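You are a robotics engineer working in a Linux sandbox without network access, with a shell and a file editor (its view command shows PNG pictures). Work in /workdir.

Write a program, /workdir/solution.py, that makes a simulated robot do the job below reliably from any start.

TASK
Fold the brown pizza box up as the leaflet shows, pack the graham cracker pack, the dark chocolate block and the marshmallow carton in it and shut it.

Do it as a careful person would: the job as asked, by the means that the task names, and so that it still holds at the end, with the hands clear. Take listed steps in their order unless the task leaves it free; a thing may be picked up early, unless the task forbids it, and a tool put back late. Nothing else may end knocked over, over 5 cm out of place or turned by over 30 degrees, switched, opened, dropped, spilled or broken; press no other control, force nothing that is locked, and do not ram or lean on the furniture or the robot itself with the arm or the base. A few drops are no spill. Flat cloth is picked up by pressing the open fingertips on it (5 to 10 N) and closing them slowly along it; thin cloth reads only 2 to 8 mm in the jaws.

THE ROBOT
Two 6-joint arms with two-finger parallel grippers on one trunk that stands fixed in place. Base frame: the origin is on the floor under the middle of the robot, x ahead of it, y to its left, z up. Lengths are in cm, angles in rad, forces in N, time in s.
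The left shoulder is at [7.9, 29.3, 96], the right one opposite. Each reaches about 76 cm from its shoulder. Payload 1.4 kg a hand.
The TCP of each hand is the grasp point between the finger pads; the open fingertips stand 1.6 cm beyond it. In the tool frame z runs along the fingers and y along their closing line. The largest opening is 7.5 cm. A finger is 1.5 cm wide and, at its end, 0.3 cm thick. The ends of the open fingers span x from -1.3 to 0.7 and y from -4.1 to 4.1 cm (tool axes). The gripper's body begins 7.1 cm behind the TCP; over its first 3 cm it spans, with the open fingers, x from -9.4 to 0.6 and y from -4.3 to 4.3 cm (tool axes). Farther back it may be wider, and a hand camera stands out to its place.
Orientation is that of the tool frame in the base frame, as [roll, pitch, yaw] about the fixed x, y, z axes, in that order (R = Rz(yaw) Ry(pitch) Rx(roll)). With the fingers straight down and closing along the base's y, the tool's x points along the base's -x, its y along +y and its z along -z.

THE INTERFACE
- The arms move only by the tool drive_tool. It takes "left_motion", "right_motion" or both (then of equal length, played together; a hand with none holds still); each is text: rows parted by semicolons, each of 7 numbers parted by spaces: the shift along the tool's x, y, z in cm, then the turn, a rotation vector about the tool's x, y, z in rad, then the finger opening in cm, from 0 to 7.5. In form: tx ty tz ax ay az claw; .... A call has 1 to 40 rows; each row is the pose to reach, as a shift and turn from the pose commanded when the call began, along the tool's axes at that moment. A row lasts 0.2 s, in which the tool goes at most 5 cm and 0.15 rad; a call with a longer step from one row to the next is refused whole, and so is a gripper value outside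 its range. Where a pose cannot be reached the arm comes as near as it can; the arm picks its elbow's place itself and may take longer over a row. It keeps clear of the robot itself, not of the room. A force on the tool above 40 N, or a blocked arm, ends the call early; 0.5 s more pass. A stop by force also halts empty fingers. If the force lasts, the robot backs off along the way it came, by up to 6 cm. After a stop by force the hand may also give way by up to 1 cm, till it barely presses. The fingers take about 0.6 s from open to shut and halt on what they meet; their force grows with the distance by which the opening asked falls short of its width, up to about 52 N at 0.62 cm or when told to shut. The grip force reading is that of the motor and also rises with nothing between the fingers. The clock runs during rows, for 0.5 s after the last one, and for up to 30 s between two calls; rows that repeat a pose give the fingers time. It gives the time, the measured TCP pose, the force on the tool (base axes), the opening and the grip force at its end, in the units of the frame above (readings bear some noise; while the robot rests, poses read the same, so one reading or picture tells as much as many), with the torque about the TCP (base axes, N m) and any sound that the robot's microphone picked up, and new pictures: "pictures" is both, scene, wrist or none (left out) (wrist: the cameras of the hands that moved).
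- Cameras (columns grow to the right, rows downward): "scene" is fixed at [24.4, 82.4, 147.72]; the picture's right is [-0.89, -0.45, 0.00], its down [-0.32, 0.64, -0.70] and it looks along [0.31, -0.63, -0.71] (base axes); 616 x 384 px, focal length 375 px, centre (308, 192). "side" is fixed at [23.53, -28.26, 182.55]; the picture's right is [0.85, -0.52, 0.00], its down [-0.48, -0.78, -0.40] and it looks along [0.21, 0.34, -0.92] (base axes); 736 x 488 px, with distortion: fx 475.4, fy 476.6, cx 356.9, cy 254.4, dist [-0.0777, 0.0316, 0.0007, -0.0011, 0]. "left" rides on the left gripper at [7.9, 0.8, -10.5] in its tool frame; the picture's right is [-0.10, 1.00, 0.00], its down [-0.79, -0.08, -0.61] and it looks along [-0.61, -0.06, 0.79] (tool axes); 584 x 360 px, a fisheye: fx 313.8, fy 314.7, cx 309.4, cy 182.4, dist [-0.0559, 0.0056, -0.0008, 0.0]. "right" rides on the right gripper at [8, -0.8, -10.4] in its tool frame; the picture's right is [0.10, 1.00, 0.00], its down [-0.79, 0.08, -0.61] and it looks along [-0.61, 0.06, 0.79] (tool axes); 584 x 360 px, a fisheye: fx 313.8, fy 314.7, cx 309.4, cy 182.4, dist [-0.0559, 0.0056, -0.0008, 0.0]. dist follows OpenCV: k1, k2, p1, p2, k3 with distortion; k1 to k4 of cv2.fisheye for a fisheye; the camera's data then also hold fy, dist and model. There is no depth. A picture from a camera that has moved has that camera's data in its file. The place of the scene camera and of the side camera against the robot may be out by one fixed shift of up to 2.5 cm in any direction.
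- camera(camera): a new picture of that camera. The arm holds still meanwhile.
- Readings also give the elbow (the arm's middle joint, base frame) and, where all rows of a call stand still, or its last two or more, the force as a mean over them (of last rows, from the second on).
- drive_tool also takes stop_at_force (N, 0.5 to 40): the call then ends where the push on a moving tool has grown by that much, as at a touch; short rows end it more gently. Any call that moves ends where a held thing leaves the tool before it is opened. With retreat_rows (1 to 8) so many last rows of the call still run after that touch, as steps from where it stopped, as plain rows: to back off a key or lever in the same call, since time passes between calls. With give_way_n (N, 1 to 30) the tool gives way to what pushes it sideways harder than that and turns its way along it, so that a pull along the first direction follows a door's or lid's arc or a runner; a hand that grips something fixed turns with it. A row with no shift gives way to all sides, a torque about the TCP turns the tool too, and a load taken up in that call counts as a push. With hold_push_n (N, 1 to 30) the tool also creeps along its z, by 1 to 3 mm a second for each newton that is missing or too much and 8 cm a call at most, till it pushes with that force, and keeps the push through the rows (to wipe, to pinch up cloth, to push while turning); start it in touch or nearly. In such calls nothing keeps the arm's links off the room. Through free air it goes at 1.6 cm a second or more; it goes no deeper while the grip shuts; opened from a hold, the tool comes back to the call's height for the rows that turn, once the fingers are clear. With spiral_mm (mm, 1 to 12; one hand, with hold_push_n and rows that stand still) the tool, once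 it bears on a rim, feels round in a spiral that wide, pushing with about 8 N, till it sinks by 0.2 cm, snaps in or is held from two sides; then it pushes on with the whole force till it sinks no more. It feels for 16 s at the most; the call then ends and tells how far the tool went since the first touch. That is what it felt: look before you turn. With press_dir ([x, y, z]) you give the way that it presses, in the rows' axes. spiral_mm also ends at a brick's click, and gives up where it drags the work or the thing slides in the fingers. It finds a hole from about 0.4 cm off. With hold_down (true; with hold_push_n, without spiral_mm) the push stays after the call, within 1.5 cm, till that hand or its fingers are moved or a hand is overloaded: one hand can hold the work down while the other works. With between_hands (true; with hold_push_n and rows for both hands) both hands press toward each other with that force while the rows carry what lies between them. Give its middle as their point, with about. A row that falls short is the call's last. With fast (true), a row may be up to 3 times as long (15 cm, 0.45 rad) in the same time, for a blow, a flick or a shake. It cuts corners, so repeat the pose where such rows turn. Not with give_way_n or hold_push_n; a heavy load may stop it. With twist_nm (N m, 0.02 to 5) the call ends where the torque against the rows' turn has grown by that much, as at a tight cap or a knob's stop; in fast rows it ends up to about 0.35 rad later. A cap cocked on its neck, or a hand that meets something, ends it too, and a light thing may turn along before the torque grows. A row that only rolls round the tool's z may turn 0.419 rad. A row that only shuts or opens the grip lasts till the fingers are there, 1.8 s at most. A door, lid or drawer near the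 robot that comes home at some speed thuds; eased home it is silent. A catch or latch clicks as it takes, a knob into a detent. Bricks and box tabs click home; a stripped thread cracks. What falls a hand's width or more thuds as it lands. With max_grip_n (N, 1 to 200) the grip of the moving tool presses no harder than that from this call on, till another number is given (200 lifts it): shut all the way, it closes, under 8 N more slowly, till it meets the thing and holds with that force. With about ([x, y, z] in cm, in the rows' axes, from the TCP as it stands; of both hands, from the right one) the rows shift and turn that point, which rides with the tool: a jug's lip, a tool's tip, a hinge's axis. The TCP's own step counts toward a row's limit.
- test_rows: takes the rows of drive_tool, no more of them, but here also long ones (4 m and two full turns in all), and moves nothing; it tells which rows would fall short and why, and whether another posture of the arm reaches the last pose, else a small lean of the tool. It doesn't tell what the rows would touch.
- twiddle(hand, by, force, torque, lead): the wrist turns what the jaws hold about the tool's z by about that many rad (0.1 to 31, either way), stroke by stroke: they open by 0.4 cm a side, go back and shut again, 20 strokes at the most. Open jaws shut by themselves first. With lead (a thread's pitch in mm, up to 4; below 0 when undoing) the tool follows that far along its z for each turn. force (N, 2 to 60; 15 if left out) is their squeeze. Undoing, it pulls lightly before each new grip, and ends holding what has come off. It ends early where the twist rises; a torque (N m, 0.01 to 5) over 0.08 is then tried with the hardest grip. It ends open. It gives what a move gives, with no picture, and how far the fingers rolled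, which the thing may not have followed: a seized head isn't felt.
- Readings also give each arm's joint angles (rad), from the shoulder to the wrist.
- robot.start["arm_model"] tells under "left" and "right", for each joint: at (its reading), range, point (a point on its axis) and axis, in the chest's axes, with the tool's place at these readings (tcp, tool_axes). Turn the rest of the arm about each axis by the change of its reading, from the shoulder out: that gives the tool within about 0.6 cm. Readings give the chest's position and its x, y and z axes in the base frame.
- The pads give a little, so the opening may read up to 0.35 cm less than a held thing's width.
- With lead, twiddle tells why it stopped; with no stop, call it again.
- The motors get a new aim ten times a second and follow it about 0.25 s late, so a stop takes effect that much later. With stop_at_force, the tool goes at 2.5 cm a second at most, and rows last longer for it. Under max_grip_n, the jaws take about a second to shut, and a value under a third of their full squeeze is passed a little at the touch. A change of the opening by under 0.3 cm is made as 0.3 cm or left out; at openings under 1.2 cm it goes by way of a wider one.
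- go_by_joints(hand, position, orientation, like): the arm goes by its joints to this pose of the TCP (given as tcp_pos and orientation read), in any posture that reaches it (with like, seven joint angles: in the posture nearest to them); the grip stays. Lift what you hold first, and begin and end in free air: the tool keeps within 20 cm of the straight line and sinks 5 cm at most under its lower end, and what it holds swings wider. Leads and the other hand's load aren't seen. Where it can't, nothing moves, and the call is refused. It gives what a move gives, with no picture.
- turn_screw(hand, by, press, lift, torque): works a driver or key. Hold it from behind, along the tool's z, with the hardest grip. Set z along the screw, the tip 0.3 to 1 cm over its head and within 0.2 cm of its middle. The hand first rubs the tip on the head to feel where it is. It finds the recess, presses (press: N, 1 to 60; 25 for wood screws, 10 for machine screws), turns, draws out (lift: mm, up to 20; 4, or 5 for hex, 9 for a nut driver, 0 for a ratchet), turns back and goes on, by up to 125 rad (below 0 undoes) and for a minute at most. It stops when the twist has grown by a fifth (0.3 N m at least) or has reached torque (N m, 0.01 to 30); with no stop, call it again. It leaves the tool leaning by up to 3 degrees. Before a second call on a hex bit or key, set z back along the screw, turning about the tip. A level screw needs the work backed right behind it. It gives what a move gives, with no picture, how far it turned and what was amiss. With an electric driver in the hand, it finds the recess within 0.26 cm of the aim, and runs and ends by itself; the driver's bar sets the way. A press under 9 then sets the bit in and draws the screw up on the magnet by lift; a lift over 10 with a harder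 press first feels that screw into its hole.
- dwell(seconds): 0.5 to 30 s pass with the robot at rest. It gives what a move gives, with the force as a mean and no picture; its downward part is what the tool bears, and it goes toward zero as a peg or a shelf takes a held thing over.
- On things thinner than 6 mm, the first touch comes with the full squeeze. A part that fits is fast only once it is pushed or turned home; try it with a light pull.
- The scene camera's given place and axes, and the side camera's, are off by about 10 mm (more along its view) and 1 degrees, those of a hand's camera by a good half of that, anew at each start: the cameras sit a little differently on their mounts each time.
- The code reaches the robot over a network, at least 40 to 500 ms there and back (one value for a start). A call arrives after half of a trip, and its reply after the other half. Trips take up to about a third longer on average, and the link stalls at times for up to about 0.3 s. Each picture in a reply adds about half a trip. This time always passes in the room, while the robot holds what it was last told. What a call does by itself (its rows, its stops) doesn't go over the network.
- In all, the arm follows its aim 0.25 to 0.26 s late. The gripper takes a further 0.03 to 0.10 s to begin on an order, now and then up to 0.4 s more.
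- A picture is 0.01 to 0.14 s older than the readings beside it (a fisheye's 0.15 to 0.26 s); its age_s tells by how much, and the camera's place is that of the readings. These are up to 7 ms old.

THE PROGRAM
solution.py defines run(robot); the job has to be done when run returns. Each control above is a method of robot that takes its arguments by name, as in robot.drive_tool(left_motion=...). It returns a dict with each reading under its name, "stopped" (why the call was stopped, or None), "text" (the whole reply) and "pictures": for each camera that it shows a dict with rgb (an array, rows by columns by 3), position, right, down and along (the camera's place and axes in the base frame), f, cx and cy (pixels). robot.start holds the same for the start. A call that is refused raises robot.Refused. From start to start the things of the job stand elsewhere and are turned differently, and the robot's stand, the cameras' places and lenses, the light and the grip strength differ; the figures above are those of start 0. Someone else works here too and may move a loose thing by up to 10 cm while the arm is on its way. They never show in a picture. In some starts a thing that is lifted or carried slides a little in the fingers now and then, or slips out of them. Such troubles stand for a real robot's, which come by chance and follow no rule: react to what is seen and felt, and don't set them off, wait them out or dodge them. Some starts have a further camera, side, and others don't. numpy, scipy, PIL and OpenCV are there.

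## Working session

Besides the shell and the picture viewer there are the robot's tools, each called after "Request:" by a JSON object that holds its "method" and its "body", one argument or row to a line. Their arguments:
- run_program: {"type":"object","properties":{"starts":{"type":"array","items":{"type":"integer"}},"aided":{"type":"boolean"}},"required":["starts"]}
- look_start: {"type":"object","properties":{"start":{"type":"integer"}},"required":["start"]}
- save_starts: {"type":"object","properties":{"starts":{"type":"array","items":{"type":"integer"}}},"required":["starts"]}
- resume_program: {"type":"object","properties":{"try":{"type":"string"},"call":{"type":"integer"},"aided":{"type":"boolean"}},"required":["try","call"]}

Start 0 reads:
time_s: 0.0
left_tcp_pos: [35.59, 16.84, 95.15]
left_orientation: [3.131, -0.014, -3.14]
left_wrist_force: [-1.1, -0.3, 0.7]
left_moment: [0.03, -0.01, 0.0]
left_finger_gap: 7.51
left_gripper_force: 0.0
left_joint angles: [0.372, 0.374, 0.0, 1.494, 1.29, 1.576, 0.374]
left_elbow: [16.8, 25.81, 120.59]
right_tcp_pos: [33.22, -51.79, 95.13]
right_orientation: [-3.129, 0.002, 3.14]
right_wrist_force: [-1.1, 0.3, -0.4]
right_moment: [-0.02, 0.03, -0.01]
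right_finger_gap: 7.51
right_gripper_force: 0.1
right_joint angles: [-0.6, 0.428, 0.0, 1.415, 1.288, 1.58, -0.597]
right_elbow: [16.72, -37.32, 120.0]
chest position: [0.01, 0.01, 95.99]
chest axes: [[1.0, 0.0, 0.0], [0.0, 1.0, 0.0], [0.0, 0.0, 1.0]]
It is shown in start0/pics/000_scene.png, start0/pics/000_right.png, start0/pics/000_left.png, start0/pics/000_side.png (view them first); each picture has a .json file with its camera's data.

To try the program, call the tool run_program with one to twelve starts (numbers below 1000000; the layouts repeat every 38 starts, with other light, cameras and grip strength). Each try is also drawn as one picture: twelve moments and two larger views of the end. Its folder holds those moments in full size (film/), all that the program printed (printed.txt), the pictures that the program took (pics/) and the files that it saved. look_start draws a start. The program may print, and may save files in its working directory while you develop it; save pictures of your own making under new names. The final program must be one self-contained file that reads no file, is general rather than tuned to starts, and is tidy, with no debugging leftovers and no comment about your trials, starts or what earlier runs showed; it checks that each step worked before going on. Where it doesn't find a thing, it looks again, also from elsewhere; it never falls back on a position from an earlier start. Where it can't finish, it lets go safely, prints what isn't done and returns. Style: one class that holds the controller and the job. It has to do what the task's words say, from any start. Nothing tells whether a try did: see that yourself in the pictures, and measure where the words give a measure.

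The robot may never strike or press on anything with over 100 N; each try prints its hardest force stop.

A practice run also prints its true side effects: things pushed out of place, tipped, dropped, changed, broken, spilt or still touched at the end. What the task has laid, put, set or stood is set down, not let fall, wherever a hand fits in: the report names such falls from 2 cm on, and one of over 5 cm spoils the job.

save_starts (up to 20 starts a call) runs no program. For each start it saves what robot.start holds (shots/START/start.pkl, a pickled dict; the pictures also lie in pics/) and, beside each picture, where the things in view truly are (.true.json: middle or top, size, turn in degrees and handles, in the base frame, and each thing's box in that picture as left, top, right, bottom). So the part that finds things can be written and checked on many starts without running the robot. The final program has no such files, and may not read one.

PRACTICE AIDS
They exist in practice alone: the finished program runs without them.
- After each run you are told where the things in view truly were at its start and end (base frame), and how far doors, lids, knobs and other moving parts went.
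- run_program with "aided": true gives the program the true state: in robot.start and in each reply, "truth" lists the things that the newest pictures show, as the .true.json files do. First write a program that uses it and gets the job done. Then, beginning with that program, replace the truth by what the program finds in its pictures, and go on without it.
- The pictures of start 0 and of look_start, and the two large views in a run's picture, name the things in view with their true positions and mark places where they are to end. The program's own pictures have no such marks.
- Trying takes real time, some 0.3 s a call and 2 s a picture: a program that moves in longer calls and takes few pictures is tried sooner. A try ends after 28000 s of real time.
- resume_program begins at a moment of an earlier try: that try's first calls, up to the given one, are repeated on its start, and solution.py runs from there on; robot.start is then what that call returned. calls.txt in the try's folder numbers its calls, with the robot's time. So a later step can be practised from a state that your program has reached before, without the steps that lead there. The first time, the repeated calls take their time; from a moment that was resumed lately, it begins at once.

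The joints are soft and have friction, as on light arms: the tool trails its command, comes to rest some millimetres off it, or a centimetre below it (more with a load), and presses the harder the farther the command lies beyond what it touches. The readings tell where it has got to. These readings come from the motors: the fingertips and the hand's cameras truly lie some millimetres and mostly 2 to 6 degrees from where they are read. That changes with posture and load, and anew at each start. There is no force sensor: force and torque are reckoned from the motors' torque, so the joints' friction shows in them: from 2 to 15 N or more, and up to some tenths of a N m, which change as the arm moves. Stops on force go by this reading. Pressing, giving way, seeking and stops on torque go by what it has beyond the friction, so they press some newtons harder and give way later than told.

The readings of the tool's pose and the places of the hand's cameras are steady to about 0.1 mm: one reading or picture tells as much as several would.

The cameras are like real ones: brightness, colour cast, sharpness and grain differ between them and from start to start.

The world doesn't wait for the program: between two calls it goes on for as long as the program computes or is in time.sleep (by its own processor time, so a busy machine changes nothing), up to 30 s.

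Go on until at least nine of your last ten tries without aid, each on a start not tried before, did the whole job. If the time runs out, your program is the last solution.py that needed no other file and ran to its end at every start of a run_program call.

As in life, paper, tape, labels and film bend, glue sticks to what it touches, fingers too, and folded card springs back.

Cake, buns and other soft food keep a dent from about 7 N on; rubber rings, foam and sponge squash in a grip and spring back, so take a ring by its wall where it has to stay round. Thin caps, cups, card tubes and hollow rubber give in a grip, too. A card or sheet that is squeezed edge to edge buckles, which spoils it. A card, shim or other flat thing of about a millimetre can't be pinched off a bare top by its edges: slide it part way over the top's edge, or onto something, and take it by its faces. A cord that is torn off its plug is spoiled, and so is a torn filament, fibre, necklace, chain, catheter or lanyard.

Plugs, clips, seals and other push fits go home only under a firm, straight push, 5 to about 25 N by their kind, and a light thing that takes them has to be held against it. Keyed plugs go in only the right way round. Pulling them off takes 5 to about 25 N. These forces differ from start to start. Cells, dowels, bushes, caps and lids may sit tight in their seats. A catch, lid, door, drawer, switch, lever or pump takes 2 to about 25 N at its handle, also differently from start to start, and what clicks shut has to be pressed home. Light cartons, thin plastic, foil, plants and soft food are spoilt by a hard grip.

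```bash
cd /workdir; ls -laR . | head -60; nproc; free -g; python3 -c "import numpy, scipy, cv2, PIL; print(numpy.__version__, scipy.__version__, cv2.__version__, PIL.__version__)"
```

```text
.:
total 16
drwxr-xr-x  4 agent agent 4096 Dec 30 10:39 .
drwxr-xr-x 22 root  root  4096 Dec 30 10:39 ..
drwxr-xr-x  2 agent agent 4096 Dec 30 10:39 pics
drwxr-xr-x  3 agent agent 4096 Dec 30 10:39 start0

./pics:
total 8
drwxr-xr-x 2 agent agent 4096 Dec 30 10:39 .
drwxr-xr-x 4 agent agent 4096 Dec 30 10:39 ..

./start0:
total 12
drwxr-xr-x 3 agent agent 4096 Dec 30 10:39 .
drwxr-xr-x 4 agent agent 4096 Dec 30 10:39 ..
drwxr-xr-x 2 agent agent 4096 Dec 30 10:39 pics

./start0/pics:
total 1508
drwxr-xr-x 2 agent agent   4096 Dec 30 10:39 .
drwxr-xr-x 3 agent agent   4096 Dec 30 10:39 ..
-rw-r--r-- 1 agent agent    270 Jan  1  1970 000_left.json
-rw-r--r-- 1 agent agent 294050 Jan  1  1970 000_left.png
-rw-r--r-- 1 agent agent    271 Jan  1  1970 000_right.json
-rw-r--r-- 1 agent agent 324933 Jan  1  1970 000_right.png
-rw-r--r-- 1 agent agent    194 Jan  1  1970 000_scene.json
-rw-r--r-- 1 agent agent 328994 Jan  1  1970 000_scene.png
-rw-r--r-- 1 agent agent    274 Jan  1  1970 000_side.json
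-rw-r--r-- 1 agent agent 564340 Jan  1  1970 000_side.png
2
               total        used        free      shared  buff/cache   available
Mem:               3           0           3           0           0           3
Swap:              0           0           0
2.3.5 1.16.1 4.12.0 12.3.0
```

View /workdir/start0/pics/000_scene.png

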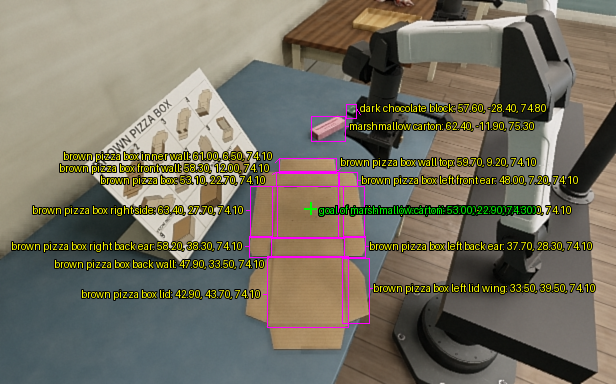

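View /workdir/start0/pics/000_side.png

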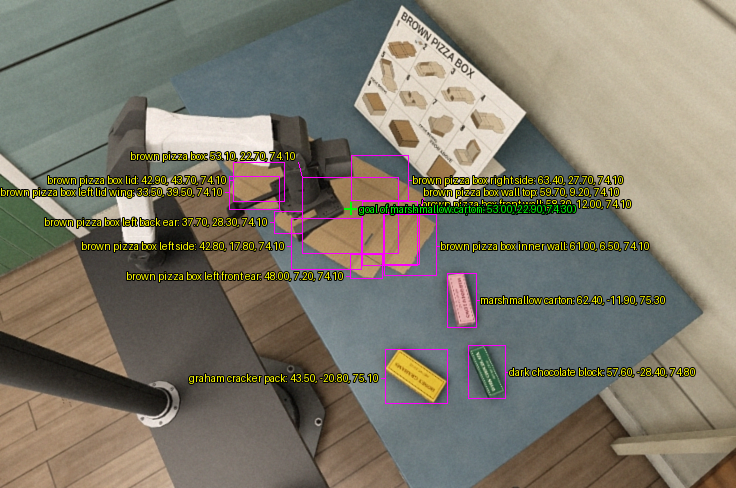

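View /workdir/start0/pics/000_left.png

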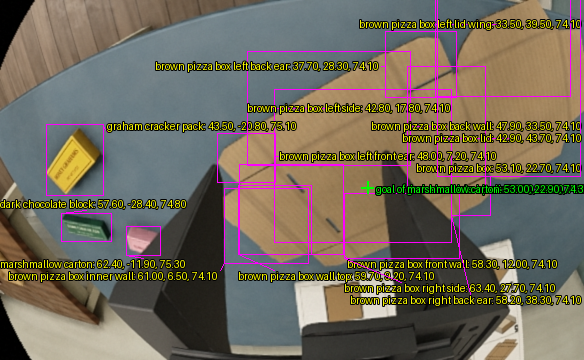

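View /workdir/start0/pics/000_right.png

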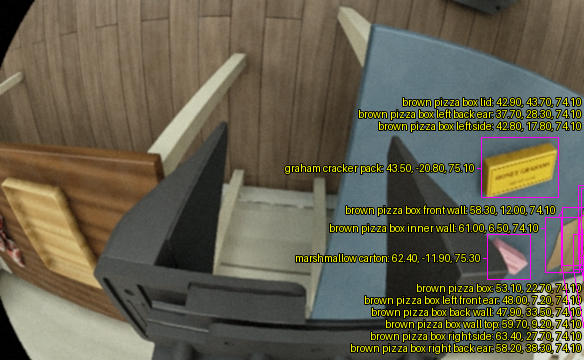

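Request:
{"method": "save_starts", "body": {
  "starts": [0,1,2,3,4,5,6,7,8,9,10,11,12,13,14,15,16,17,18,19]
}}

```text
shots/0: start.pkl, pics/000_scene.true.json, pics/000_right.true.json, pics/000_left.true.json, pics/000_side.true.json
shots/1: start.pkl, pics/000_scene.true.json, pics/000_right.true.json, pics/000_left.true.json, pics/000_side.true.json
shots/2: start.pkl, pics/000_scene.true.json, pics/000_right.true.json, pics/000_left.true.json, pics/000_side.true.json
shots/3: start.pkl, pics/000_scene.true.json, pics/000_right.true.json, pics/000_left.true.json, pics/000_side.true.json
shots/4: start.pkl, pics/000_scene.true.json, pics/000_right.true.json, pics/000_left.true.json, pics/000_side.true.json
shots/5: start.pkl, pics/000_scene.true.json, pics/000_right.true.json, pics/000_left.true.json, pics/000_side.true.json
shots/6: start.pkl, pics/000_scene.true.json, pics/000_right.true.json, pics/000_left.true.json, pics/000_side.true.json
shots/7: start.pkl, pics/000_scene.true.json, pics/000_right.true.json, pics/000_left.true.json, pics/000_side.true.json
shots/8: start.pkl, pics/000_scene.true.json, pics/000_right.true.json, pics/000_left.true.json, pics/000_side.true.json
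shots/9: start.pkl, pics/000_scene.true.json, pics/000_right.true.json, pics/000_left.true.json, pics/000_side.true.json
shots/10: start.pkl, pics/000_scene.true.json, pics/000_right.true.json, pics/000_left.true.json, pics/000_side.true.json
shots/11: start.pkl, pics/000_scene.true.json, pics/000_right.true.json, pics/000_left.true.json, pics/000_side.true.json
shots/12: start.pkl, pics/000_scene.true.json, pics/000_right.true.json, pics/000_left.true.json, pics/000_side.true.json
shots/13: start.pkl, pics/000_scene.true.json, pics/000_right.true.json, pics/000_left.true.json, pics/000_side.true.json
shots/14: start.pkl, pics/000_scene.true.json, pics/000_right.true.json, pics/000_left.true.json, pics/000_side.true.json
shots/15: start.pkl, pics/000_scene.true.json, pics/000_right.true.json, pics/000_left.true.json, pics/000_side.true.json
shots/16: start.pkl, pics/000_scene.true.json, pics/000_right.true.json, pics/000_left.true.json, pics/000_side.true.json
shots/17: start.pkl, pics/000_scene.true.json, pics/000_right.true.json, pics/000_left.true.json, pics/000_side.true.json
shots/18: start.pkl, pics/000_scene.true.json, pics/000_right.true.json, pics/000_left.true.json, pics/000_side.true.json
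shots/19: start.pkl, pics/000_scene.true.json, pics/000_right.true.json, pics/000_left.true.json, pics/000_side.true.json
```

```bash
cd /workdir; cat start0/pics/*.json; echo; ls -R shots | head -40
```

```text
{"position": [27.77, 17.45, 105.72], "right": [0.0971, 0.9953, 0.0088], "down": [0.7955, -0.083, 0.6002], "along": [0.5981, -0.0512, -0.7998], "f": 313.8, "cx": 309.4, "cy": 182.4, "fy": 314.7, "dist": [-0.0559, 0.0056, -0.0008, 0.0], "model": "fisheye", "age_s": 0.189}{"position": [25.13, -52.43, 105.46], "right": [-0.0949, 0.9954, -0.0141], "down": [0.7861, 0.0836, 0.6124], "along": [0.6108, 0.047, -0.7904], "f": 313.8, "cx": 309.4, "cy": 182.4, "fy": 314.7, "dist": [-0.0559, 0.0056, -0.0008, 0.0], "model": "fisheye", "age_s": 0.169}{"position": [24.4, 82.4, 147.72], "right": [-0.8949, -0.4463, 0.0], "down": [-0.317, 0.6357, -0.7038], "along": [0.3141, -0.6298, -0.7104], "f": 375.1, "cx": 308.0, "cy": 192.0, "age_s": 0.021}{"position": [23.53, -28.26, 182.55], "right": [0.8542, -0.5199, 0.0], "down": [-0.4772, -0.784, -0.397], "along": [0.2064, 0.3391, -0.9178], "f": 475.4, "cx": 356.9, "cy": 254.4, "fy": 476.6, "dist": [-0.0777, 0.0316, 0.0007, -0.0011, 0], "model": "radial", "age_s": 0.034}
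shots:
0
1
10
11
12
13
14
15
16
17
18
19
2
3
4
5
6
7
8
9

shots/0:
pics
start.pkl

shots/0/pics:
000_left.json
000_left.png
000_left.true.json
000_right.json
000_right.png
000_right.true.json
000_scene.json
000_scene.png
000_scene.true.json
000_side.json
000_side.png
000_side.true.json
```

Request:
{"method": "save_starts", "body": {
  "starts": [20,21,22,23,24,25,26,27,28,29,30,31,32,33,34,35,36,37]
}}

```text
shots/20: start.pkl, pics/000_scene.true.json, pics/000_right.true.json, pics/000_left.true.json, pics/000_side.true.json
shots/21: start.pkl, pics/000_scene.true.json, pics/000_right.true.json, pics/000_left.true.json, pics/000_side.true.json
shots/22: start.pkl, pics/000_scene.true.json, pics/000_right.true.json, pics/000_left.true.json, pics/000_side.true.json
shots/23: start.pkl, pics/000_scene.true.json, pics/000_right.true.json, pics/000_left.true.json, pics/000_side.true.json
shots/24: start.pkl, pics/000_scene.true.json, pics/000_right.true.json, pics/000_left.true.json, pics/000_side.true.json
shots/25: start.pkl, pics/000_scene.true.json, pics/000_right.true.json, pics/000_left.true.json, pics/000_side.true.json
shots/26: start.pkl, pics/000_scene.true.json, pics/000_right.true.json, pics/000_left.true.json, pics/000_side.true.json
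shots/27: start.pkl, pics/000_scene.true.json, pics/000_right.true.json, pics/000_left.true.json, pics/000_side.true.json
shots/28: start.pkl, pics/000_scene.true.json, pics/000_right.true.json, pics/000_left.true.json, pics/000_side.true.json
shots/29: start.pkl, pics/000_scene.true.json, pics/000_right.true.json, pics/000_left.true.json, pics/000_side.true.json
shots/30: start.pkl, pics/000_scene.true.json, pics/000_right.true.json, pics/000_left.true.json, pics/000_side.true.json
shots/31: start.pkl, pics/000_scene.true.json, pics/000_right.true.json, pics/000_left.true.json, pics/000_side.true.json
shots/32: start.pkl, pics/000_scene.true.json, pics/000_right.true.json, pics/000_left.true.json, pics/000_side.true.json
shots/33: start.pkl, pics/000_scene.true.json, pics/000_right.true.json, pics/000_left.true.json, pics/000_side.true.json
shots/34: start.pkl, pics/000_scene.true.json, pics/000_right.true.json, pics/000_left.true.json, pics/000_side.true.json
shots/35: start.pkl, pics/000_scene.true.json, pics/000_right.true.json, pics/000_left.true.json, pics/000_side.true.json
shots/36: start.pkl, pics/000_scene.true.json, pics/000_right.true.json, pics/000_left.true.json, pics/000_side.true.json
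shots/37: start.pkl, pics/000_scene.true.json, pics/000_right.true.json, pics/000_left.true.json, pics/000_side.true.json
```

```bash
cd /workdir; cat shots/0/pics/000_side.true.json; echo; echo; cat shots/0/pics/000_scene.true.json; echo; python3 -c "
import pickle
d=pickle.load(open('shots/0/start.pkl','rb'))
for k,v in d.items():
    if k=='pictures':
        for c,p in v.items(): print(c,{a:(b if a!='rgb' else b.shape) for a,b in p.items()})
    else: print(k,':',v)
"
```

```text
{"time_s": 0.0, "things": [{"name": "brown pizza box", "centre": [53.1, 22.7, 74.1], "size": [17.3, 18.3, 0.3], "yaw": 26.0, "tilt": 0, "foot_top_z": [74.0, 74.3], "box": [302, 177, 398, 253]}, {"name": "graham cracker pack", "centre": [43.5, -20.8, 75.1], "size": [12.5, 5.4, 2.2], "yaw": 113.0, "tilt": 0, "foot_top_z": [74.0, 76.2], "box": [385, 349, 447, 403]}, {"name": "brown pizza box inside", "top": [53.0, 22.9, 74.3], "size": [14.6, 14.6], "yaw": 26.0}, {"name": "dark chocolate block", "centre": [57.6, -28.4, 74.8], "size": [11.0, 3.8, 1.7], "yaw": 78.0, "tilt": 0, "foot_top_z": [74.0, 75.7], "box": [468, 345, 505, 398]}, {"name": "marshmallow carton", "centre": [62.4, -11.9, 75.3], "size": [12.0, 3.8, 2.6], "yaw": -113.0, "tilt": 0, "foot_top_z": [74.0, 76.6], "box": [447, 273, 476, 327]}, {"name": "brown pizza box left side", "centre": [42.8, 17.8, 74.1], "moves": "turns", "axis": [-0.44, 0.9, 0.0], "pivot": [45.3, 19.0, 74.1], "now": -0.0, "shut_open": [90.0, 0.0], "box": [291, 218, 361, 269]}, {"name": "brown pizza box left back ear", "centre": [37.7, 28.3, 74.1], "handles": [[37.7, 30.9, 74.1]], "moves": "turns", "axis": [0.9, 0.44, 0.0], "pivot": [38.9, 25.7, 74.1], "now": 0.0, "shut_open": [90.0, 0.0], "box": [274, 211, 302, 233]}, {"name": "brown pizza box left front ear", "centre":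 [48.0, 7.2, 74.1], "handles": [[49.9, 5.6, 74.1]], "moves": "turns", "axis": [-0.9, -0.44, 0.0], "pivot": [46.6, 9.8, 74.1], "now": -0.0, "shut_open": [90.0, 0.0], "box": [350, 254, 382, 278]}, {"name": "brown pizza box back wall", "centre": [47.9, 33.5, 74.1], "moves": "turns", "axis": [0.9, 0.44, 0.0], "pivot": [49.1, 31.0, 74.1], "now": -0.0, "shut_open": [90.0, 0.0]}, {"name": "brown pizza box front wall", "centre": [58.3, 12.0, 74.1], "moves": "turns", "axis": [-0.9, -0.44, 0.0], "pivot": [57.1, 14.5, 74.1], "now": -0.0, "shut_open": [90.0, 0.0], "box": [362, 201, 417, 265]}, {"name": "brown pizza box left lid wing", "centre": [33.5, 39.5, 74.1], "handles": [[31.3, 39.9, 74.1]], "moves": "turns", "axis": [-0.44, 0.9, 0.0], "pivot": [35.6, 40.2, 74.1], "now": 0.0, "shut_open": [90.0, 0.0], "box": [229, 176, 279, 209]}, {"name": "brown pizza box wall top", "centre": [59.7, 9.2, 74.1], "moves": "turns", "axis": [-0.9, -0.44, 0.0], "pivot": [59.5, 9.5, 74.1], "now": -0.0, "shut_open": [90.0, 0.0], "box": [383, 212, 419, 264]}, {"name": "brown pizza box inner wall", "centre": [61.0, 6.5, 74.1], "handles": [[61.8, 4.8, 74.1]], "moves": "turns", "axis": [-0.9, -0.44, 0.0], "pivot": [59.8, 8.9, 74.1], "now": -0.0, "shut_open": [90.0, 0.0], "box": [384, 214, 436, 275]}, {"name": "brown pizza box lid", "centre": [42.9, 43.7, 74.1], "moves": "turns", "axis": [0.9, 0.44, 0.0], "pivot": [46.7, 35.9, 74.1], "now": 0.0, "shut_open": [90.0, 0.0], "box": [233, 162, 284, 201]}, {"name": "brown pizza box right side", "centre": [63.4, 27.7, 74.1], "moves": "turns", "axis": [0.44, -0.9, 0.0], "pivot": [60.9, 26.5, 74.1], "now": -0.0, "shut_open": [90.0, 0.0], "box": [351, 155, 408, 200]}, {"name": "brown pizza box right back ear", "centre": [58.2, 38.3, 74.1], "handles": [[56.9, 40.1,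 74.1]], "moves": "turns", "axis": [0.9, 0.44, 0.0], "pivot": [59.6, 35.7, 74.1], "now": 0.0, "shut_open": [90.0, 0.0]}]}

{"time_s": 0.0, "things": [{"name": "brown pizza box", "centre": [53.1, 22.7, 74.1], "size": [17.3, 18.3, 0.3], "yaw": 26.0, "tilt": 0, "foot_top_z": [74.0, 74.3], "box": [272, 186, 343, 238]}, {"name": "graham cracker pack", "centre": [43.5, -20.8, 75.1], "size": [12.5, 5.4, 2.2], "yaw": 113.0, "tilt": 0, "foot_top_z": [74.0, 76.2]}, {"name": "brown pizza box inside", "top": [53.0, 22.9, 74.3], "size": [14.6, 14.6], "yaw": 26.0}, {"name": "dark chocolate block", "centre": [57.6, -28.4, 74.8], "size": [11.0, 3.8, 1.7], "yaw": 78.0, "tilt": 0, "foot_top_z": [74.0, 75.7], "box": [346, 104, 356, 118]}, {"name": "marshmallow carton", "centre": [62.4, -11.9, 75.3], "size": [12.0, 3.8, 2.6], "yaw": -113.0, "tilt": 0, "foot_top_z": [74.0, 76.6], "box": [311, 116, 345, 141]}, {"name": "brown pizza box left side", "centre": [42.8, 17.8, 74.1], "moves": "turns", "axis": [-0.44, 0.9, 0.0], "pivot": [45.3, 19.0, 74.1], "now": -0.0, "shut_open": [90.0, 0.0], "box": [338, 186, 364, 237]}, {"name": "brown pizza box left back ear", "centre": [37.7, 28.3, 74.1], "handles": [[37.7, 30.9, 74.1]], "moves": "turns", "axis": [0.9, 0.44, 0.0], "pivot": [38.9, 25.7, 74.1], "now": 0.0, "shut_open": [90.0, 0.0], "box": [344, 236, 365, 257]}, {"name": "brown pizza box left front ear", "centre": [48.0, 7.2, 74.1], "handles": [[49.9, 5.6, 74.1]], "moves": "turns", "axis": [-0.9, -0.44, 0.0], "pivot": [46.6, 9.8, 74.1], "now": -0.0, "shut_open": [90.0, 0.0], "box": [338, 172, 357, 186]}, {"name": "brown pizza box back wall", "centre": [47.9, 33.5, 74.1], "moves": "turns", "axis": [0.9, 0.44, 0.0], "pivot": [49.1, 31.0, 74.1], "now": -0.0, "shut_open": [90.0, 0.0], "box": [271, 237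, 344, 257]}, {"name": "brown pizza box front wall", "centre": [58.3, 12.0, 74.1], "moves": "turns", "axis": [-0.9, -0.44, 0.0], "pivot": [57.1, 14.5, 74.1], "now": -0.0, "shut_open": [90.0, 0.0], "box": [276, 172, 339, 186]}, {"name": "brown pizza box left lid wing", "centre": [33.5, 39.5, 74.1], "handles": [[31.3, 39.9, 74.1]], "moves": "turns", "axis": [-0.44, 0.9, 0.0], "pivot": [35.6, 40.2, 74.1], "now": 0.0, "shut_open": [90.0, 0.0], "box": [342, 258, 369, 323]}, {"name": "brown pizza box wall top", "centre": [59.7, 9.2, 74.1], "moves": "turns", "axis": [-0.9, -0.44, 0.0], "pivot": [59.5, 9.5, 74.1], "now": -0.0, "shut_open": [90.0, 0.0], "box": [279, 171, 336, 173]}, {"name": "brown pizza box inner wall", "centre": [61.0, 6.5, 74.1], "handles": [[61.8, 4.8, 74.1]], "moves": "turns", "axis": [-0.9, -0.44, 0.0], "pivot": [59.8, 8.9, 74.1], "now": -0.0, "shut_open": [90.0, 0.0], "box": [279, 158, 336, 171]}, {"name": "brown pizza box lid", "centre": [42.9, 43.7, 74.1], "moves": "turns", "axis": [0.9, 0.44, 0.0], "pivot": [46.7, 35.9, 74.1], "now": 0.0, "shut_open": [90.0, 0.0], "box": [267, 256, 348, 327]}, {"name": "brown pizza box right side", "centre": [63.4, 27.7, 74.1], "moves": "turns", "axis": [0.44, -0.9, 0.0], "pivot": [60.9, 26.5, 74.1], "now": -0.0, "shut_open": [90.0, 0.0], "box": [250, 186, 277, 237]}, {"name": "brown pizza box right back ear", "centre": [58.2, 38.3, 74.1], "handles": [[56.9, 40.1, 74.1]], "moves": "turns", "axis": [0.9, 0.44, 0.0], "pivot": [59.6, 35.7, 74.1], "now": 0.0, "shut_open": [90.0, 0.0], "box": [249, 236, 271, 257]}]}
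stopped : None
text : time_s: 0.0
left_tcp_pos: [35.59, 16.84, 95.15]
left_orientation: [3.131, -0.014, -3.14]
left_wrist_force: [-1.1, -0.3, 0.7]
left_moment: [0.03, -0.01, 0.0]
left_finger_gap: 7.51
left_gripper_force: 0.0
left_joint angles: [0.372, 0.374, 0.0, 1.494, 1.29, 1.576, 0.374]
left_elbow: [16.8, 25.81, 120.59]
right_tcp_pos: [33.22, -51.79, 95.13]
right_orientation: [-3.129, 0.002, 3.14]
right_wrist_force: [-1.1, 0.3, -0.4]
right_moment: [-0.02, 0.03, -0.01]
right_finger_gap: 7.51
right_gripper_force: 0.1
right_joint angles: [-0.6, 0.428, 0.0, 1.415, 1.288, 1.58, -0.597]
right_elbow: [16.72, -37.32, 120.0]
chest position: [0.01, 0.01, 95.99]
chest axes: [[1.0, 0.0, 0.0], [0.0, 1.0, 0.0], [0.0, 0.0, 1.0]]
time_s : 0.0
left_tcp_pos : [35.59, 16.84, 95.15]
left_orientation : [3.131, -0.014, -3.14]
left_wrist_force : [-1.1, -0.3, 0.7]
left_moment : [0.03, -0.01, 0.0]
left_finger_gap : 7.51
left_gripper_force : 0.0
left_joint angles : [0.372, 0.374, 0.0, 1.494, 1.29, 1.576, 0.374]
left_elbow : [16.8, 25.81, 120.59]
right_tcp_pos : [33.22, -51.79, 95.13]
right_orientation : [-3.129, 0.002, 3.14]
right_wrist_force : [-1.1, 0.3, -0.4]
right_moment : [-0.02, 0.03, -0.01]
right_finger_gap : 7.51
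right_gripper_force : 0.1
right_joint angles : [-0.6, 0.428, 0.0, 1.415, 1.288, 1.58, -0.597]
right_elbow : [16.72, -37.32, 120.0]
chest position : [0.01, 0.01, 95.99]
chest axes : [[1.0, 0.0, 0.0], [0.0, 1.0, 0.0], [0.0, 0.0, 1.0]]
scene {'position': array([ 24.4 ,  82.4 , 147.72]), 'right': array([-0.8949, -0.4463,  0.    ]), 'down': array([-0.317 ,  0.6357, -0.7038]), 'along': array([ 0.3141, -0.6298, -0.7104]), 'f': 375.1, 'cx': 308.0, 'cy': 192.0, 'age_s': 0.021, 'rgb': (384, 616, 3)}
right {'position': array([ 25.13, -52.43, 105.46]), 'right': array([-0.0949,  0.9954, -0.0141]), 'down': array([0.7861, 0.0836, 0.6124]), 'along': array([ 0.6108,  0.047 , -0.7904]), 'f': 313.8, 'cx': 309.4, 'cy': 182.4, 'fy': 314.7, 'dist': array([-0.0559,  0.0056, -0.0008,  0.    ]), 'model': 'fisheye', 'age_s': 0.169, 'rgb': (360, 584, 3)}
left {'position': array([ 27.77,  17.45, 105.72]), 'right': array([0.0971, 0.9953, 0.0088]), 'down': array([ 0.7955, -0.083 ,  0.6002]), 'along': array([ 0.5981, -0.0512, -0.7998]), 'f': 313.8, 'cx': 309.4, 'cy': 182.4, 'fy': 314.7, 'dist': array([-0.0559,  0.0056, -0.0008,  0.    ]), 'model': 'fisheye', 'age_s': 0.189, 'rgb': (360, 584, 3)}
side {'position': array([ 23.53, -28.26, 182.55]), 'right': array([ 0.8542, -0.5199,  0.    ]), 'down': array([-0.4772, -0.784 , -0.397 ]), 'along': array([ 0.2064,  0.3391, -0.9178]), 'f': 475.4, 'cx': 356.9, 'cy': 254.4, 'fy': 476.6, 'dist': array([-0.0777,  0.0316,  0.0007, -0.0011,  0.    ]), 'model': 'radial', 'age_s': 0.034, 'rgb': (488, 736, 3)}
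arm_model : {'left': {'at': [0.3721, 0.37402, 0.0, 1.49383, 1.29015, 1.57656, 0.37315], 'range': [[-2.58309, 3.01942], [-1.53589, 2.05949], [0.0, 0.0], [0.03491, 3.05433], [-1.53589, 1.53589], [0.03491, 3.10669], [-2.05949, 2.05949]], 'point': [[6.0, 30.0, -4.09], [7.86, 29.27, 0.0], [7.86, 29.27, 0.0], [16.85, 25.76, 24.57], [40.31, 16.61, 23.14], [43.87, 15.22, 15.68], [40.15, 16.69, 12.21]], 'axis': [[0.0, 0.0, -1.0], [0.3636, 0.9316, 0.0], [0.0, 0.0, 0.0], [0.3636, 0.9316, 0.0], [0.3636, 0.9316, 0.0], [0.9314, -0.3635, -0.0165], [0.0133, -0.0113, 0.9998]], 'slides': [False, False, False, False, False, False, False], 'tcp': [35.58, 16.84, -0.83], 'tool_axes': [[-0.9999, -0.001, 0.0132], [-0.0009, 0.9999, 0.0113], [-0.0133, 0.0113, -0.9998]]}, 'right': {'at': [-0.5997, 0.4283, 0.0, 1.41633, 1.2877, 1.58005, -0.5976], 'range': [[-2.58309, 3.01942], [-1.53589, 2.05949], [0.0, 0.0], [0.03491, 3.05433], [-1.53589, 1.53589], [0.03491, 3.10669], [-2.05949, 2.05949]], 'point': [[6.0, -30.0, -4.09], [7.65, -31.13, 0.0], [7.65, -31.13, 0.0], [16.7, -37.31, 24.02], [37.51, -51.54, 23.17], [40.83, -53.81, 15.81], [37.58, -51.63, 12.24]], 'axis': [[0.0, 0.0, 1.0], [0.5644, 0.8255, 0.0], [0.0, 0.0, 0.0], [0.5644, 0.8255, 0.0], [0.5644, 0.8255, 0.0], [-0.8255, 0.5644, -0.0093], [0.0025, -0.0129, -0.9999]], 'slides': [False, False, False, False, False, False, False], 'tcp': [33.21, -51.79, -0.87], 'tool_axes': [[-1.0, 0.0022, -0.0025], [0.0022, 0.9999, -0.0129], [0.0025, -0.0129, -0.9999]]}}
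```

```bash
cd /workdir; mkdir -p dev view; cat > dev/summ.py <<'E'
import json,pickle,glob,numpy as np
for s in range(38):
    d=pickle.load(open(f'shots/{s}/start.pkl','rb'))
    T={}
    for f in glob.glob(f'shots/{s}/pics/*.true.json'):
        for t in json.load(open(f))['things']: T[t['name']]=t
    b=T['brown pizza box']
    o=[]
    for n in ['graham cracker pack','dark chocolate block','marshmallow carton']:
        t=T.get(n)
        o.append(f"{t['centre'][:2]} {t['size']} {t['yaw']:.0f}" if t else 'NA')
    print(s,[k for k in d if k in('scene','side')], b['centre'],b['size'],b['yaw'],'|',' | '.join(o), len(T))
    extra=[n for n in T if 'pizza' not in n and n not in ['graham cracker pack','dark chocolate block','marshmallow carton']]
    if extra: print('   extra',extra)
E
python3 dev/summ.py
```

```text
0 [] [53.1, 22.7, 74.1] [17.3, 18.3, 0.3] 26.0 | [43.5, -20.8] [12.5, 5.4, 2.2] 113 | [57.6, -28.4] [11.0, 3.8, 1.7] 78 | [62.4, -11.9] [12.0, 3.8, 2.6] -113 16
1 [] [33.6, 8.8, 74.1] [17.3, 18.3, 0.3] 9.0 | [25.8, -23.7] [12.5, 5.4, 2.2] -106 | [37.5, -26.8] [11.0, 3.8, 1.7] -130 | [52.0, -22.6] [12.0, 3.8, 2.6] 39 16
2 [] [38.1, 19.2, 74.1] [17.3, 18.3, 0.3] 5.0 | [30.1, -14.4] [12.5, 5.4, 2.2] -160 | [49.7, -20.2] [11.0, 3.8, 1.7] -37 | [47.6, -9.9] [12.0, 3.8, 2.6] -175 16
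3 [] [50.6, 20.5, 74.1] [17.3, 18.3, 0.3] 10.0 | [31.6, -4.8] [12.5, 5.4, 2.2] 108 | [44.1, -13.4] [11.0, 3.8, 1.7] 1 | [60.2, -6.2] [12.0, 3.8, 2.6] 179 16
4 [] [51.6, 10.8, 74.1] [17.3, 18.3, 0.3] 21.0 | [42.8, -15.0] [12.5, 5.4, 2.2] -99 | [54.9, -19.6] [11.0, 3.8, 1.7] 65 | [68.5, -27.9] [12.0, 3.8, 2.6] 10 16
5 [] [47.6, 19.4, 74.1] [17.3, 18.3, 0.3] -14.0 | [41.2, -7.1] [12.5, 5.4, 2.2] -100 | [66.2, -16.3] [11.0, 3.8, 1.7] 9 | [50.5, -20.2] [12.0, 3.8, 2.6] -70 16
6 [] [41.0, 12.8, 74.1] [17.3, 18.3, 0.3] 8.0 | [41.6, -28.4] [12.5, 5.4, 2.2] -85 | [59.9, -26.0] [11.0, 3.8, 1.7] -166 | [63.3, -3.1] [12.0, 3.8, 2.6] 165 16
7 [] [30.1, 7.0, 74.1] [17.3, 18.3, 0.3] 30.0 | [25.4, -20.9] [12.5, 5.4, 2.2] 174 | [37.8, -36.0] [11.0, 3.8, 1.7] 140 | [49.3, -13.9] [12.0, 3.8, 2.6] -168 16
8 [] [41.4, 16.9, 74.1] [17.3, 18.3, 0.3] -6.0 | [36.8, -21.6] [12.5, 5.4, 2.2] -169 | [32.4, -5.1] [11.0, 3.8, 1.7] -16 | [54.9, -6.8] [12.0, 3.8, 2.6] -25 16
9 [] [48.0, 15.6, 74.1] [17.3, 18.3, 0.3] 26.0 | [39.3, -14.0] [12.5, 5.4, 2.2] -52 | [55.7, -15.3] [11.0, 3.8, 1.7] -68 | [67.5, -16.5] [12.0, 3.8, 2.6] 46 16
10 [] [45.4, 19.4, 74.1] [17.3, 18.3, 0.3] 31.0 | [42.6, -26.1] [12.5, 5.4, 2.2] 112 | [33.6, -3.9] [11.0, 3.8, 1.7] -98 | [56.2, -7.2] [12.0, 3.8, 2.6] 16 16
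11 [] [31.2, 13.9, 74.1] [17.3, 18.3, 0.3] 6.0 | [31.5, -18.7] [12.5, 5.4, 2.2] -74 | [40.2, -18.8] [11.0, 3.8, 1.7] -89 | [50.0, -17.0] [12.0, 3.8, 2.6] -40 16
12 [] [51.1, 20.5, 74.1] [17.3, 18.3, 0.3] 26.0 | [32.0, -17.0] [12.5, 5.4, 2.2] 109 | [46.5, -12.3] [11.0, 3.8, 1.7] 77 | [66.6, -12.9] [12.0, 3.8, 2.6] -132 16
13 [] [41.4, 13.8, 74.1] [17.3, 18.3, 0.3] -13.0 | [33.8, -40.0] [12.5, 5.4, 2.2] 64 | [33.9, -22.8] [11.0, 3.8, 1.7] -170 | [51.7, -24.3] [12.0, 3.8, 2.6] -173 16
14 [] [52.0, 26.2, 74.1] [17.3, 18.3, 0.3] 34.0 | [31.0, 1.3] [12.5, 5.4, 2.2] -96 | [54.2, -6.5] [11.0, 3.8, 1.7] 25 | [40.9, -15.6] [12.0, 3.8, 2.6] -163 16
15 [] [53.4, 18.1, 74.1] [17.3, 18.3, 0.3] 16.0 | [38.4, -9.0] [12.5, 5.4, 2.2] 148 | [70.0, -15.4] [11.0, 3.8, 1.7] -95 | [54.5, -11.9] [12.0, 3.8, 2.6] -136 16
16 [] [45.3, 21.1, 74.1] [17.3, 18.3, 0.3] -3.0 | [37.3, -27.6] [12.5, 5.4, 2.2] 131 | [42.7, -13.0] [11.0, 3.8, 1.7] 150 | [54.1, -14.0] [12.0, 3.8, 2.6] -93 14
17 [] [37.2, 10.2, 74.1] [17.3, 18.3, 0.3] -15.0 | [59.9, -14.0] [12.5, 5.4, 2.2] -80 | [39.3, -29.3] [11.0, 3.8, 1.7] -132 | [52.6, -33.3] [12.0, 3.8, 2.6] 52 16
18 [] [50.2, 12.5, 74.1] [17.3, 18.3, 0.3] -29.0 | [33.7, -27.1] [12.5, 5.4, 2.2] -74 | [46.1, -25.3] [11.0, 3.8, 1.7] 84 | [63.9, -14.5] [12.0, 3.8, 2.6] 106 16
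19 [] [47.8, 17.1, 74.1] [17.3, 18.3, 0.3] 24.0 | [32.7, -24.9] [12.5, 5.4, 2.2] 113 | [42.9, -18.2] [11.0, 3.8, 1.7] -101 | [54.6, -18.0] [12.0, 3.8, 2.6] 49 16
20 [] [44.6, 21.5, 74.1] [17.3, 18.3, 0.3] -8.0 | [38.2, -22.8] [12.5, 5.4, 2.2] 115 | [45.3, -8.6] [11.0, 3.8, 1.7] 124 | [62.4, -17.4] [12.0, 3.8, 2.6] 24 16
21 [] [44.5, 26.5, 74.1] [17.3, 18.3, 0.3] 14.0 | [45.8, -20.7] [12.5, 5.4, 2.2] 113 | [28.4, -7.9] [11.0, 3.8, 1.7] 27 | [50.3, -6.5] [12.0, 3.8, 2.6] 11 16
22 [] [37.7, 25.7, 74.1] [17.3, 18.3, 0.3] -26.0 | [31.3, -6.7] [12.5, 5.4, 2.2] -60 | [62.6, -5.9] [11.0, 3.8, 1.7] -90 | [43.0, -14.1] [12.0, 3.8, 2.6] 104 16
23 [] [40.5, 22.9, 74.1] [17.3, 18.3, 0.3] -9.0 | [42.4, -11.9] [12.5, 5.4, 2.2] -128 | [30.2, -4.0] [11.0, 3.8, 1.7] 67 | [57.0, -24.9] [12.0, 3.8, 2.6] -33 16
   extra ['leaflet']
24 [] [46.1, 24.6, 74.1] [17.3, 18.3, 0.3] 33.0 | [44.7, -6.7] [12.5, 5.4, 2.2] 73 | [63.9, -0.5] [11.0, 3.8, 1.7] -40 | [64.6, -12.6] [12.0, 3.8, 2.6] -174 16
25 [] [41.4, 19.2, 74.1] [17.3, 18.3, 0.3] 31.0 | [28.7, -17.1] [12.5, 5.4, 2.2] 88 | [52.0, -19.4] [11.0, 3.8, 1.7] -150 | [37.7, -15.4] [12.0, 3.8, 2.6] 105 16
26 [] [46.1, 12.2, 74.1] [17.3, 18.3, 0.3] -8.0 | [32.6, -22.9] [12.5, 5.4, 2.2] 39 | [45.4, -21.1] [11.0, 3.8, 1.7] 72 | [58.3, -14.7] [12.0, 3.8, 2.6] -89 16
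27 [] [47.5, 2.0, 74.1] [17.3, 18.3, 0.3] 3.0 | [47.9, -31.6] [12.5, 5.4, 2.2] 151 | [71.4, -25.3] [11.0, 3.8, 1.7] -174 | [61.0, -21.4] [12.0, 3.8, 2.6] -103 16
28 [] [34.9, -3.3, 74.1] [17.3, 18.3, 0.3] 11.0 | [30.1, -33.3] [12.5, 5.4, 2.2] -115 | [52.8, -18.2] [11.0, 3.8, 1.7] -128 | [48.9, -38.7] [12.0, 3.8, 2.6] 76 16
29 [] [38.7, 9.6, 74.1] [17.3, 18.3, 0.3] -11.0 | [28.6, -22.4] [12.5, 5.4, 2.2] 36 | [40.6, -26.3] [11.0, 3.8, 1.7] -94 | [55.6, -18.6] [12.0, 3.8, 2.6] 156 16
30 [] [41.2, 12.8, 74.1] [17.3, 18.3, 0.3] 21.0 | [35.3, -22.3] [12.5, 5.4, 2.2] -32 | [65.4, -22.6] [11.0, 3.8, 1.7] 163 | [60.9, -8.3] [12.0, 3.8, 2.6] -40 16
31 [] [31.0, 19.7, 74.1] [17.3, 18.3, 0.3] 21.0 | [22.3, -2.2] [12.5, 5.4, 2.2] -34 | [38.5, -6.6] [11.0, 3.8, 1.7] -97 | [47.0, -9.5] [12.0, 3.8, 2.6] -93 16
32 [] [31.4, 16.7, 74.1] [17.3, 18.3, 0.3] -1.0 | [24.1, -27.1] [12.5, 5.4, 2.2] 149 | [35.2, -20.9] [11.0, 3.8, 1.7] -96 | [49.1, -13.5] [12.0, 3.8, 2.6] 2 16
33 [] [41.4, 27.1, 74.1] [17.3, 18.3, 0.3] -13.0 | [37.7, -23.9] [12.5, 5.4, 2.2] 129 | [40.3, -4.1] [11.0, 3.8, 1.7] 125 | [64.8, -17.0] [12.0, 3.8, 2.6] 64 15
34 [] [35.8, 21.2, 74.1] [17.3, 18.3, 0.3] -23.0 | [26.3, -4.7] [12.5, 5.4, 2.2] -73 | [37.1, -14.4] [11.0, 3.8, 1.7] 78 | [54.1, -17.6] [12.0, 3.8, 2.6] 31 16
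35 [] [42.3, 20.1, 74.1] [17.3, 18.3, 0.3] -1.0 | [43.7, -22.3] [12.5, 5.4, 2.2] 87 | [68.4, -4.0] [11.0, 3.8, 1.7] -36 | [56.6, -17.1] [12.0, 3.8, 2.6] 66 16
36 [] [49.0, 10.1, 74.1] [17.3, 18.3, 0.3] 21.0 | [39.4, -21.1] [12.5, 5.4, 2.2] 156 | [45.9, -34.7] [11.0, 3.8, 1.7] -49 | [69.8, -5.2] [12.0, 3.8, 2.6] -126 16
37 [] [46.6, 2.2, 74.1] [17.3, 18.3, 0.3] 2.0 | [22.1, -27.0] [12.5, 5.4, 2.2] -92 | [40.6, -22.0] [11.0, 3.8, 1.7] -162 | [40.9, -37.2] [12.0, 3.8, 2.6] -142 16
```

```bash
cd /workdir; python3 -c "
from PIL import Image
im=Image.open('shots/0/pics/000_side.png').crop((340,0,540,180)).resize((1400,1260),Image.LANCZOS); im.save('view/a.png')
im=Image.open('shots/0/pics/000_scene.png').resize((1232,768),Image.LANCZOS); im.save('view/b.png')
"
```

```text
(no output)
```

View /workdir/view/a.png

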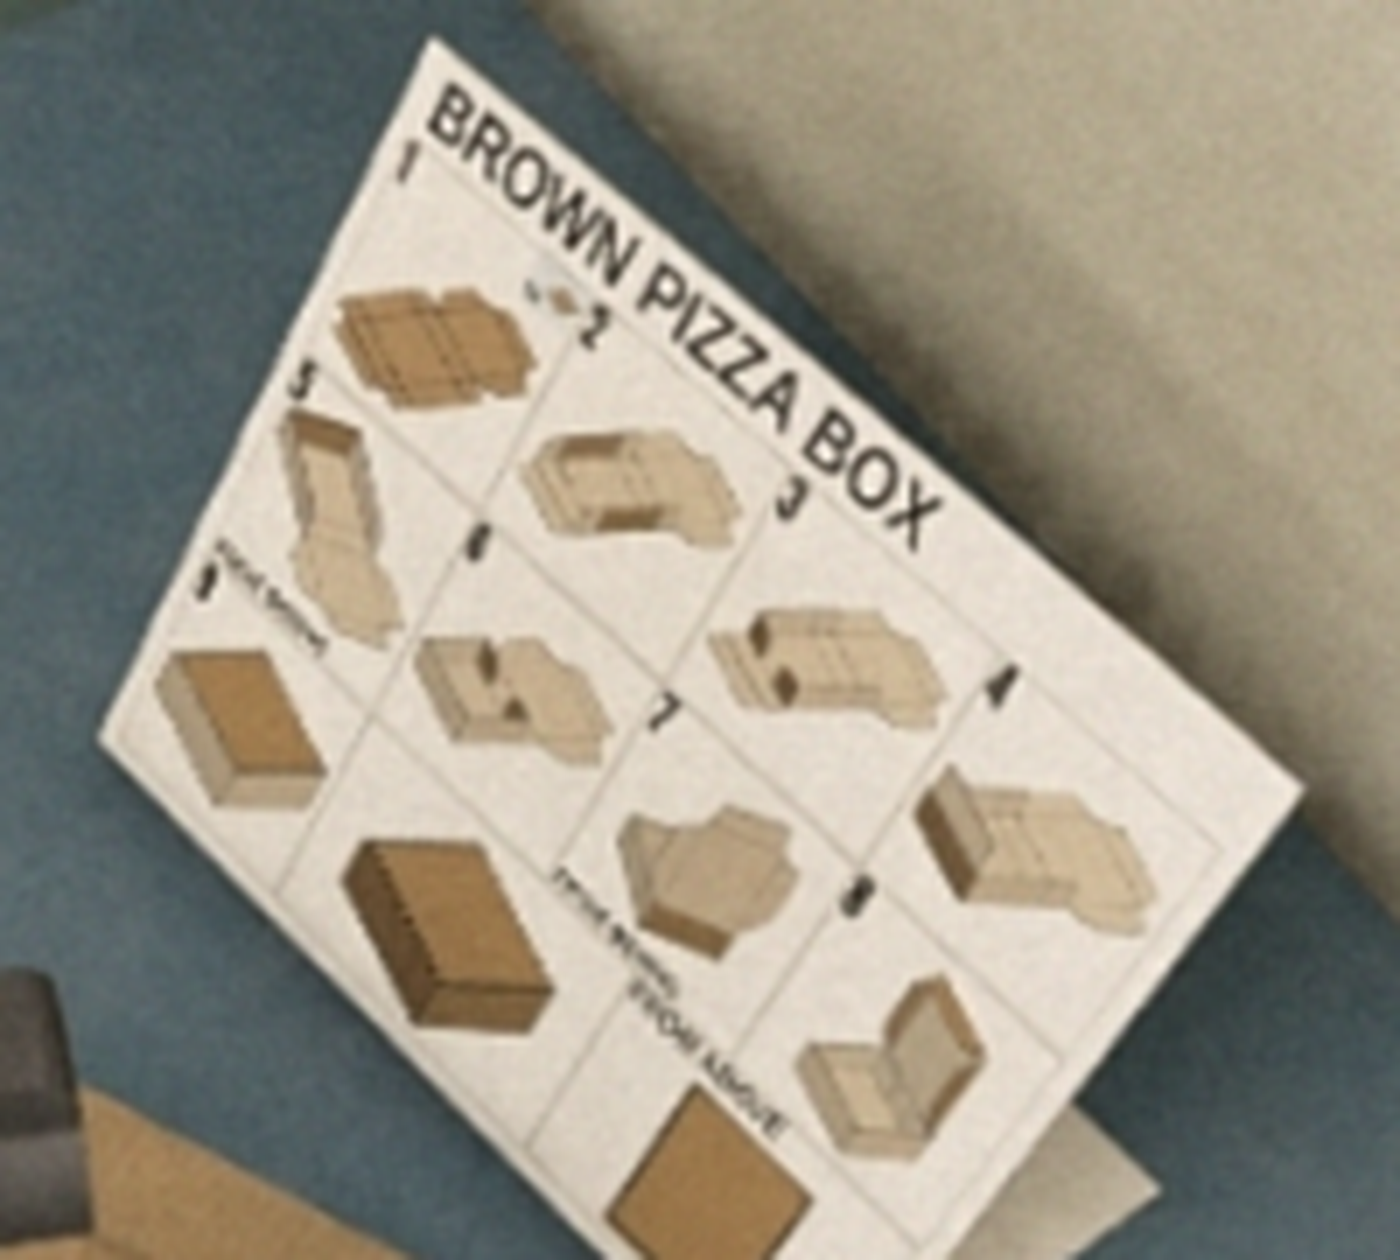

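View /workdir/view/b.png

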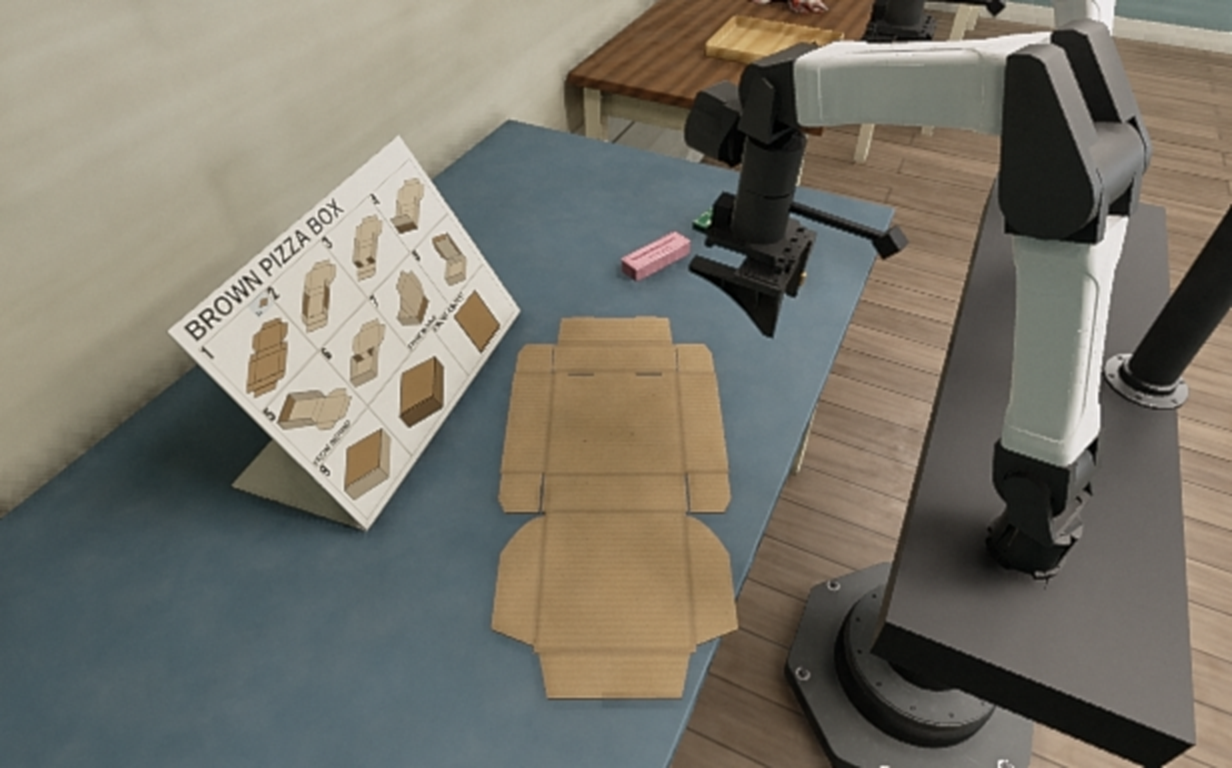

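```bash
cd /workdir; cat > dev/mont.py <<'E'
import sys
from PIL import Image, ImageDraw
def mont(files,cols,out,scale=1.0,labels=None):
    ims=[Image.open(f).convert('RGB') for f in files]
    w=int(max(i.width for i in ims)*scale);h=int(max(i.height for i in ims)*scale)
    rows=(len(ims)+cols-1)//cols
    M=Image.new('RGB',(w*cols,h*rows))
    for k,i in enumerate(ims):
        i=i.resize((int(i.width*scale),int(i.height*scale)),Image.LANCZOS)
        d=ImageDraw.Draw(i); d.text((3,3),labels[k] if labels else files[k][-28:],fill=(255,255,0))
        M.paste(i,((k%cols)*w,(k//cols)*h))
    M.save(out)
if __name__=='__main__':
    mont(sys.argv[4:],int(sys.argv[2]),sys.argv[1],float(sys.argv[3]))
E
python3 dev/mont.py view/a.png 4 0.8 $(for i in $(seq 1 20); do echo shots/$i/pics/000_scene.png; done)
python3 dev/mont.py view/b.png 4 0.66 $(for i in $(seq 1 20); do echo shots/$i/pics/000_side.png; done); ls shots/*/pics/000_side.png | wc -l
```

```text
38
```

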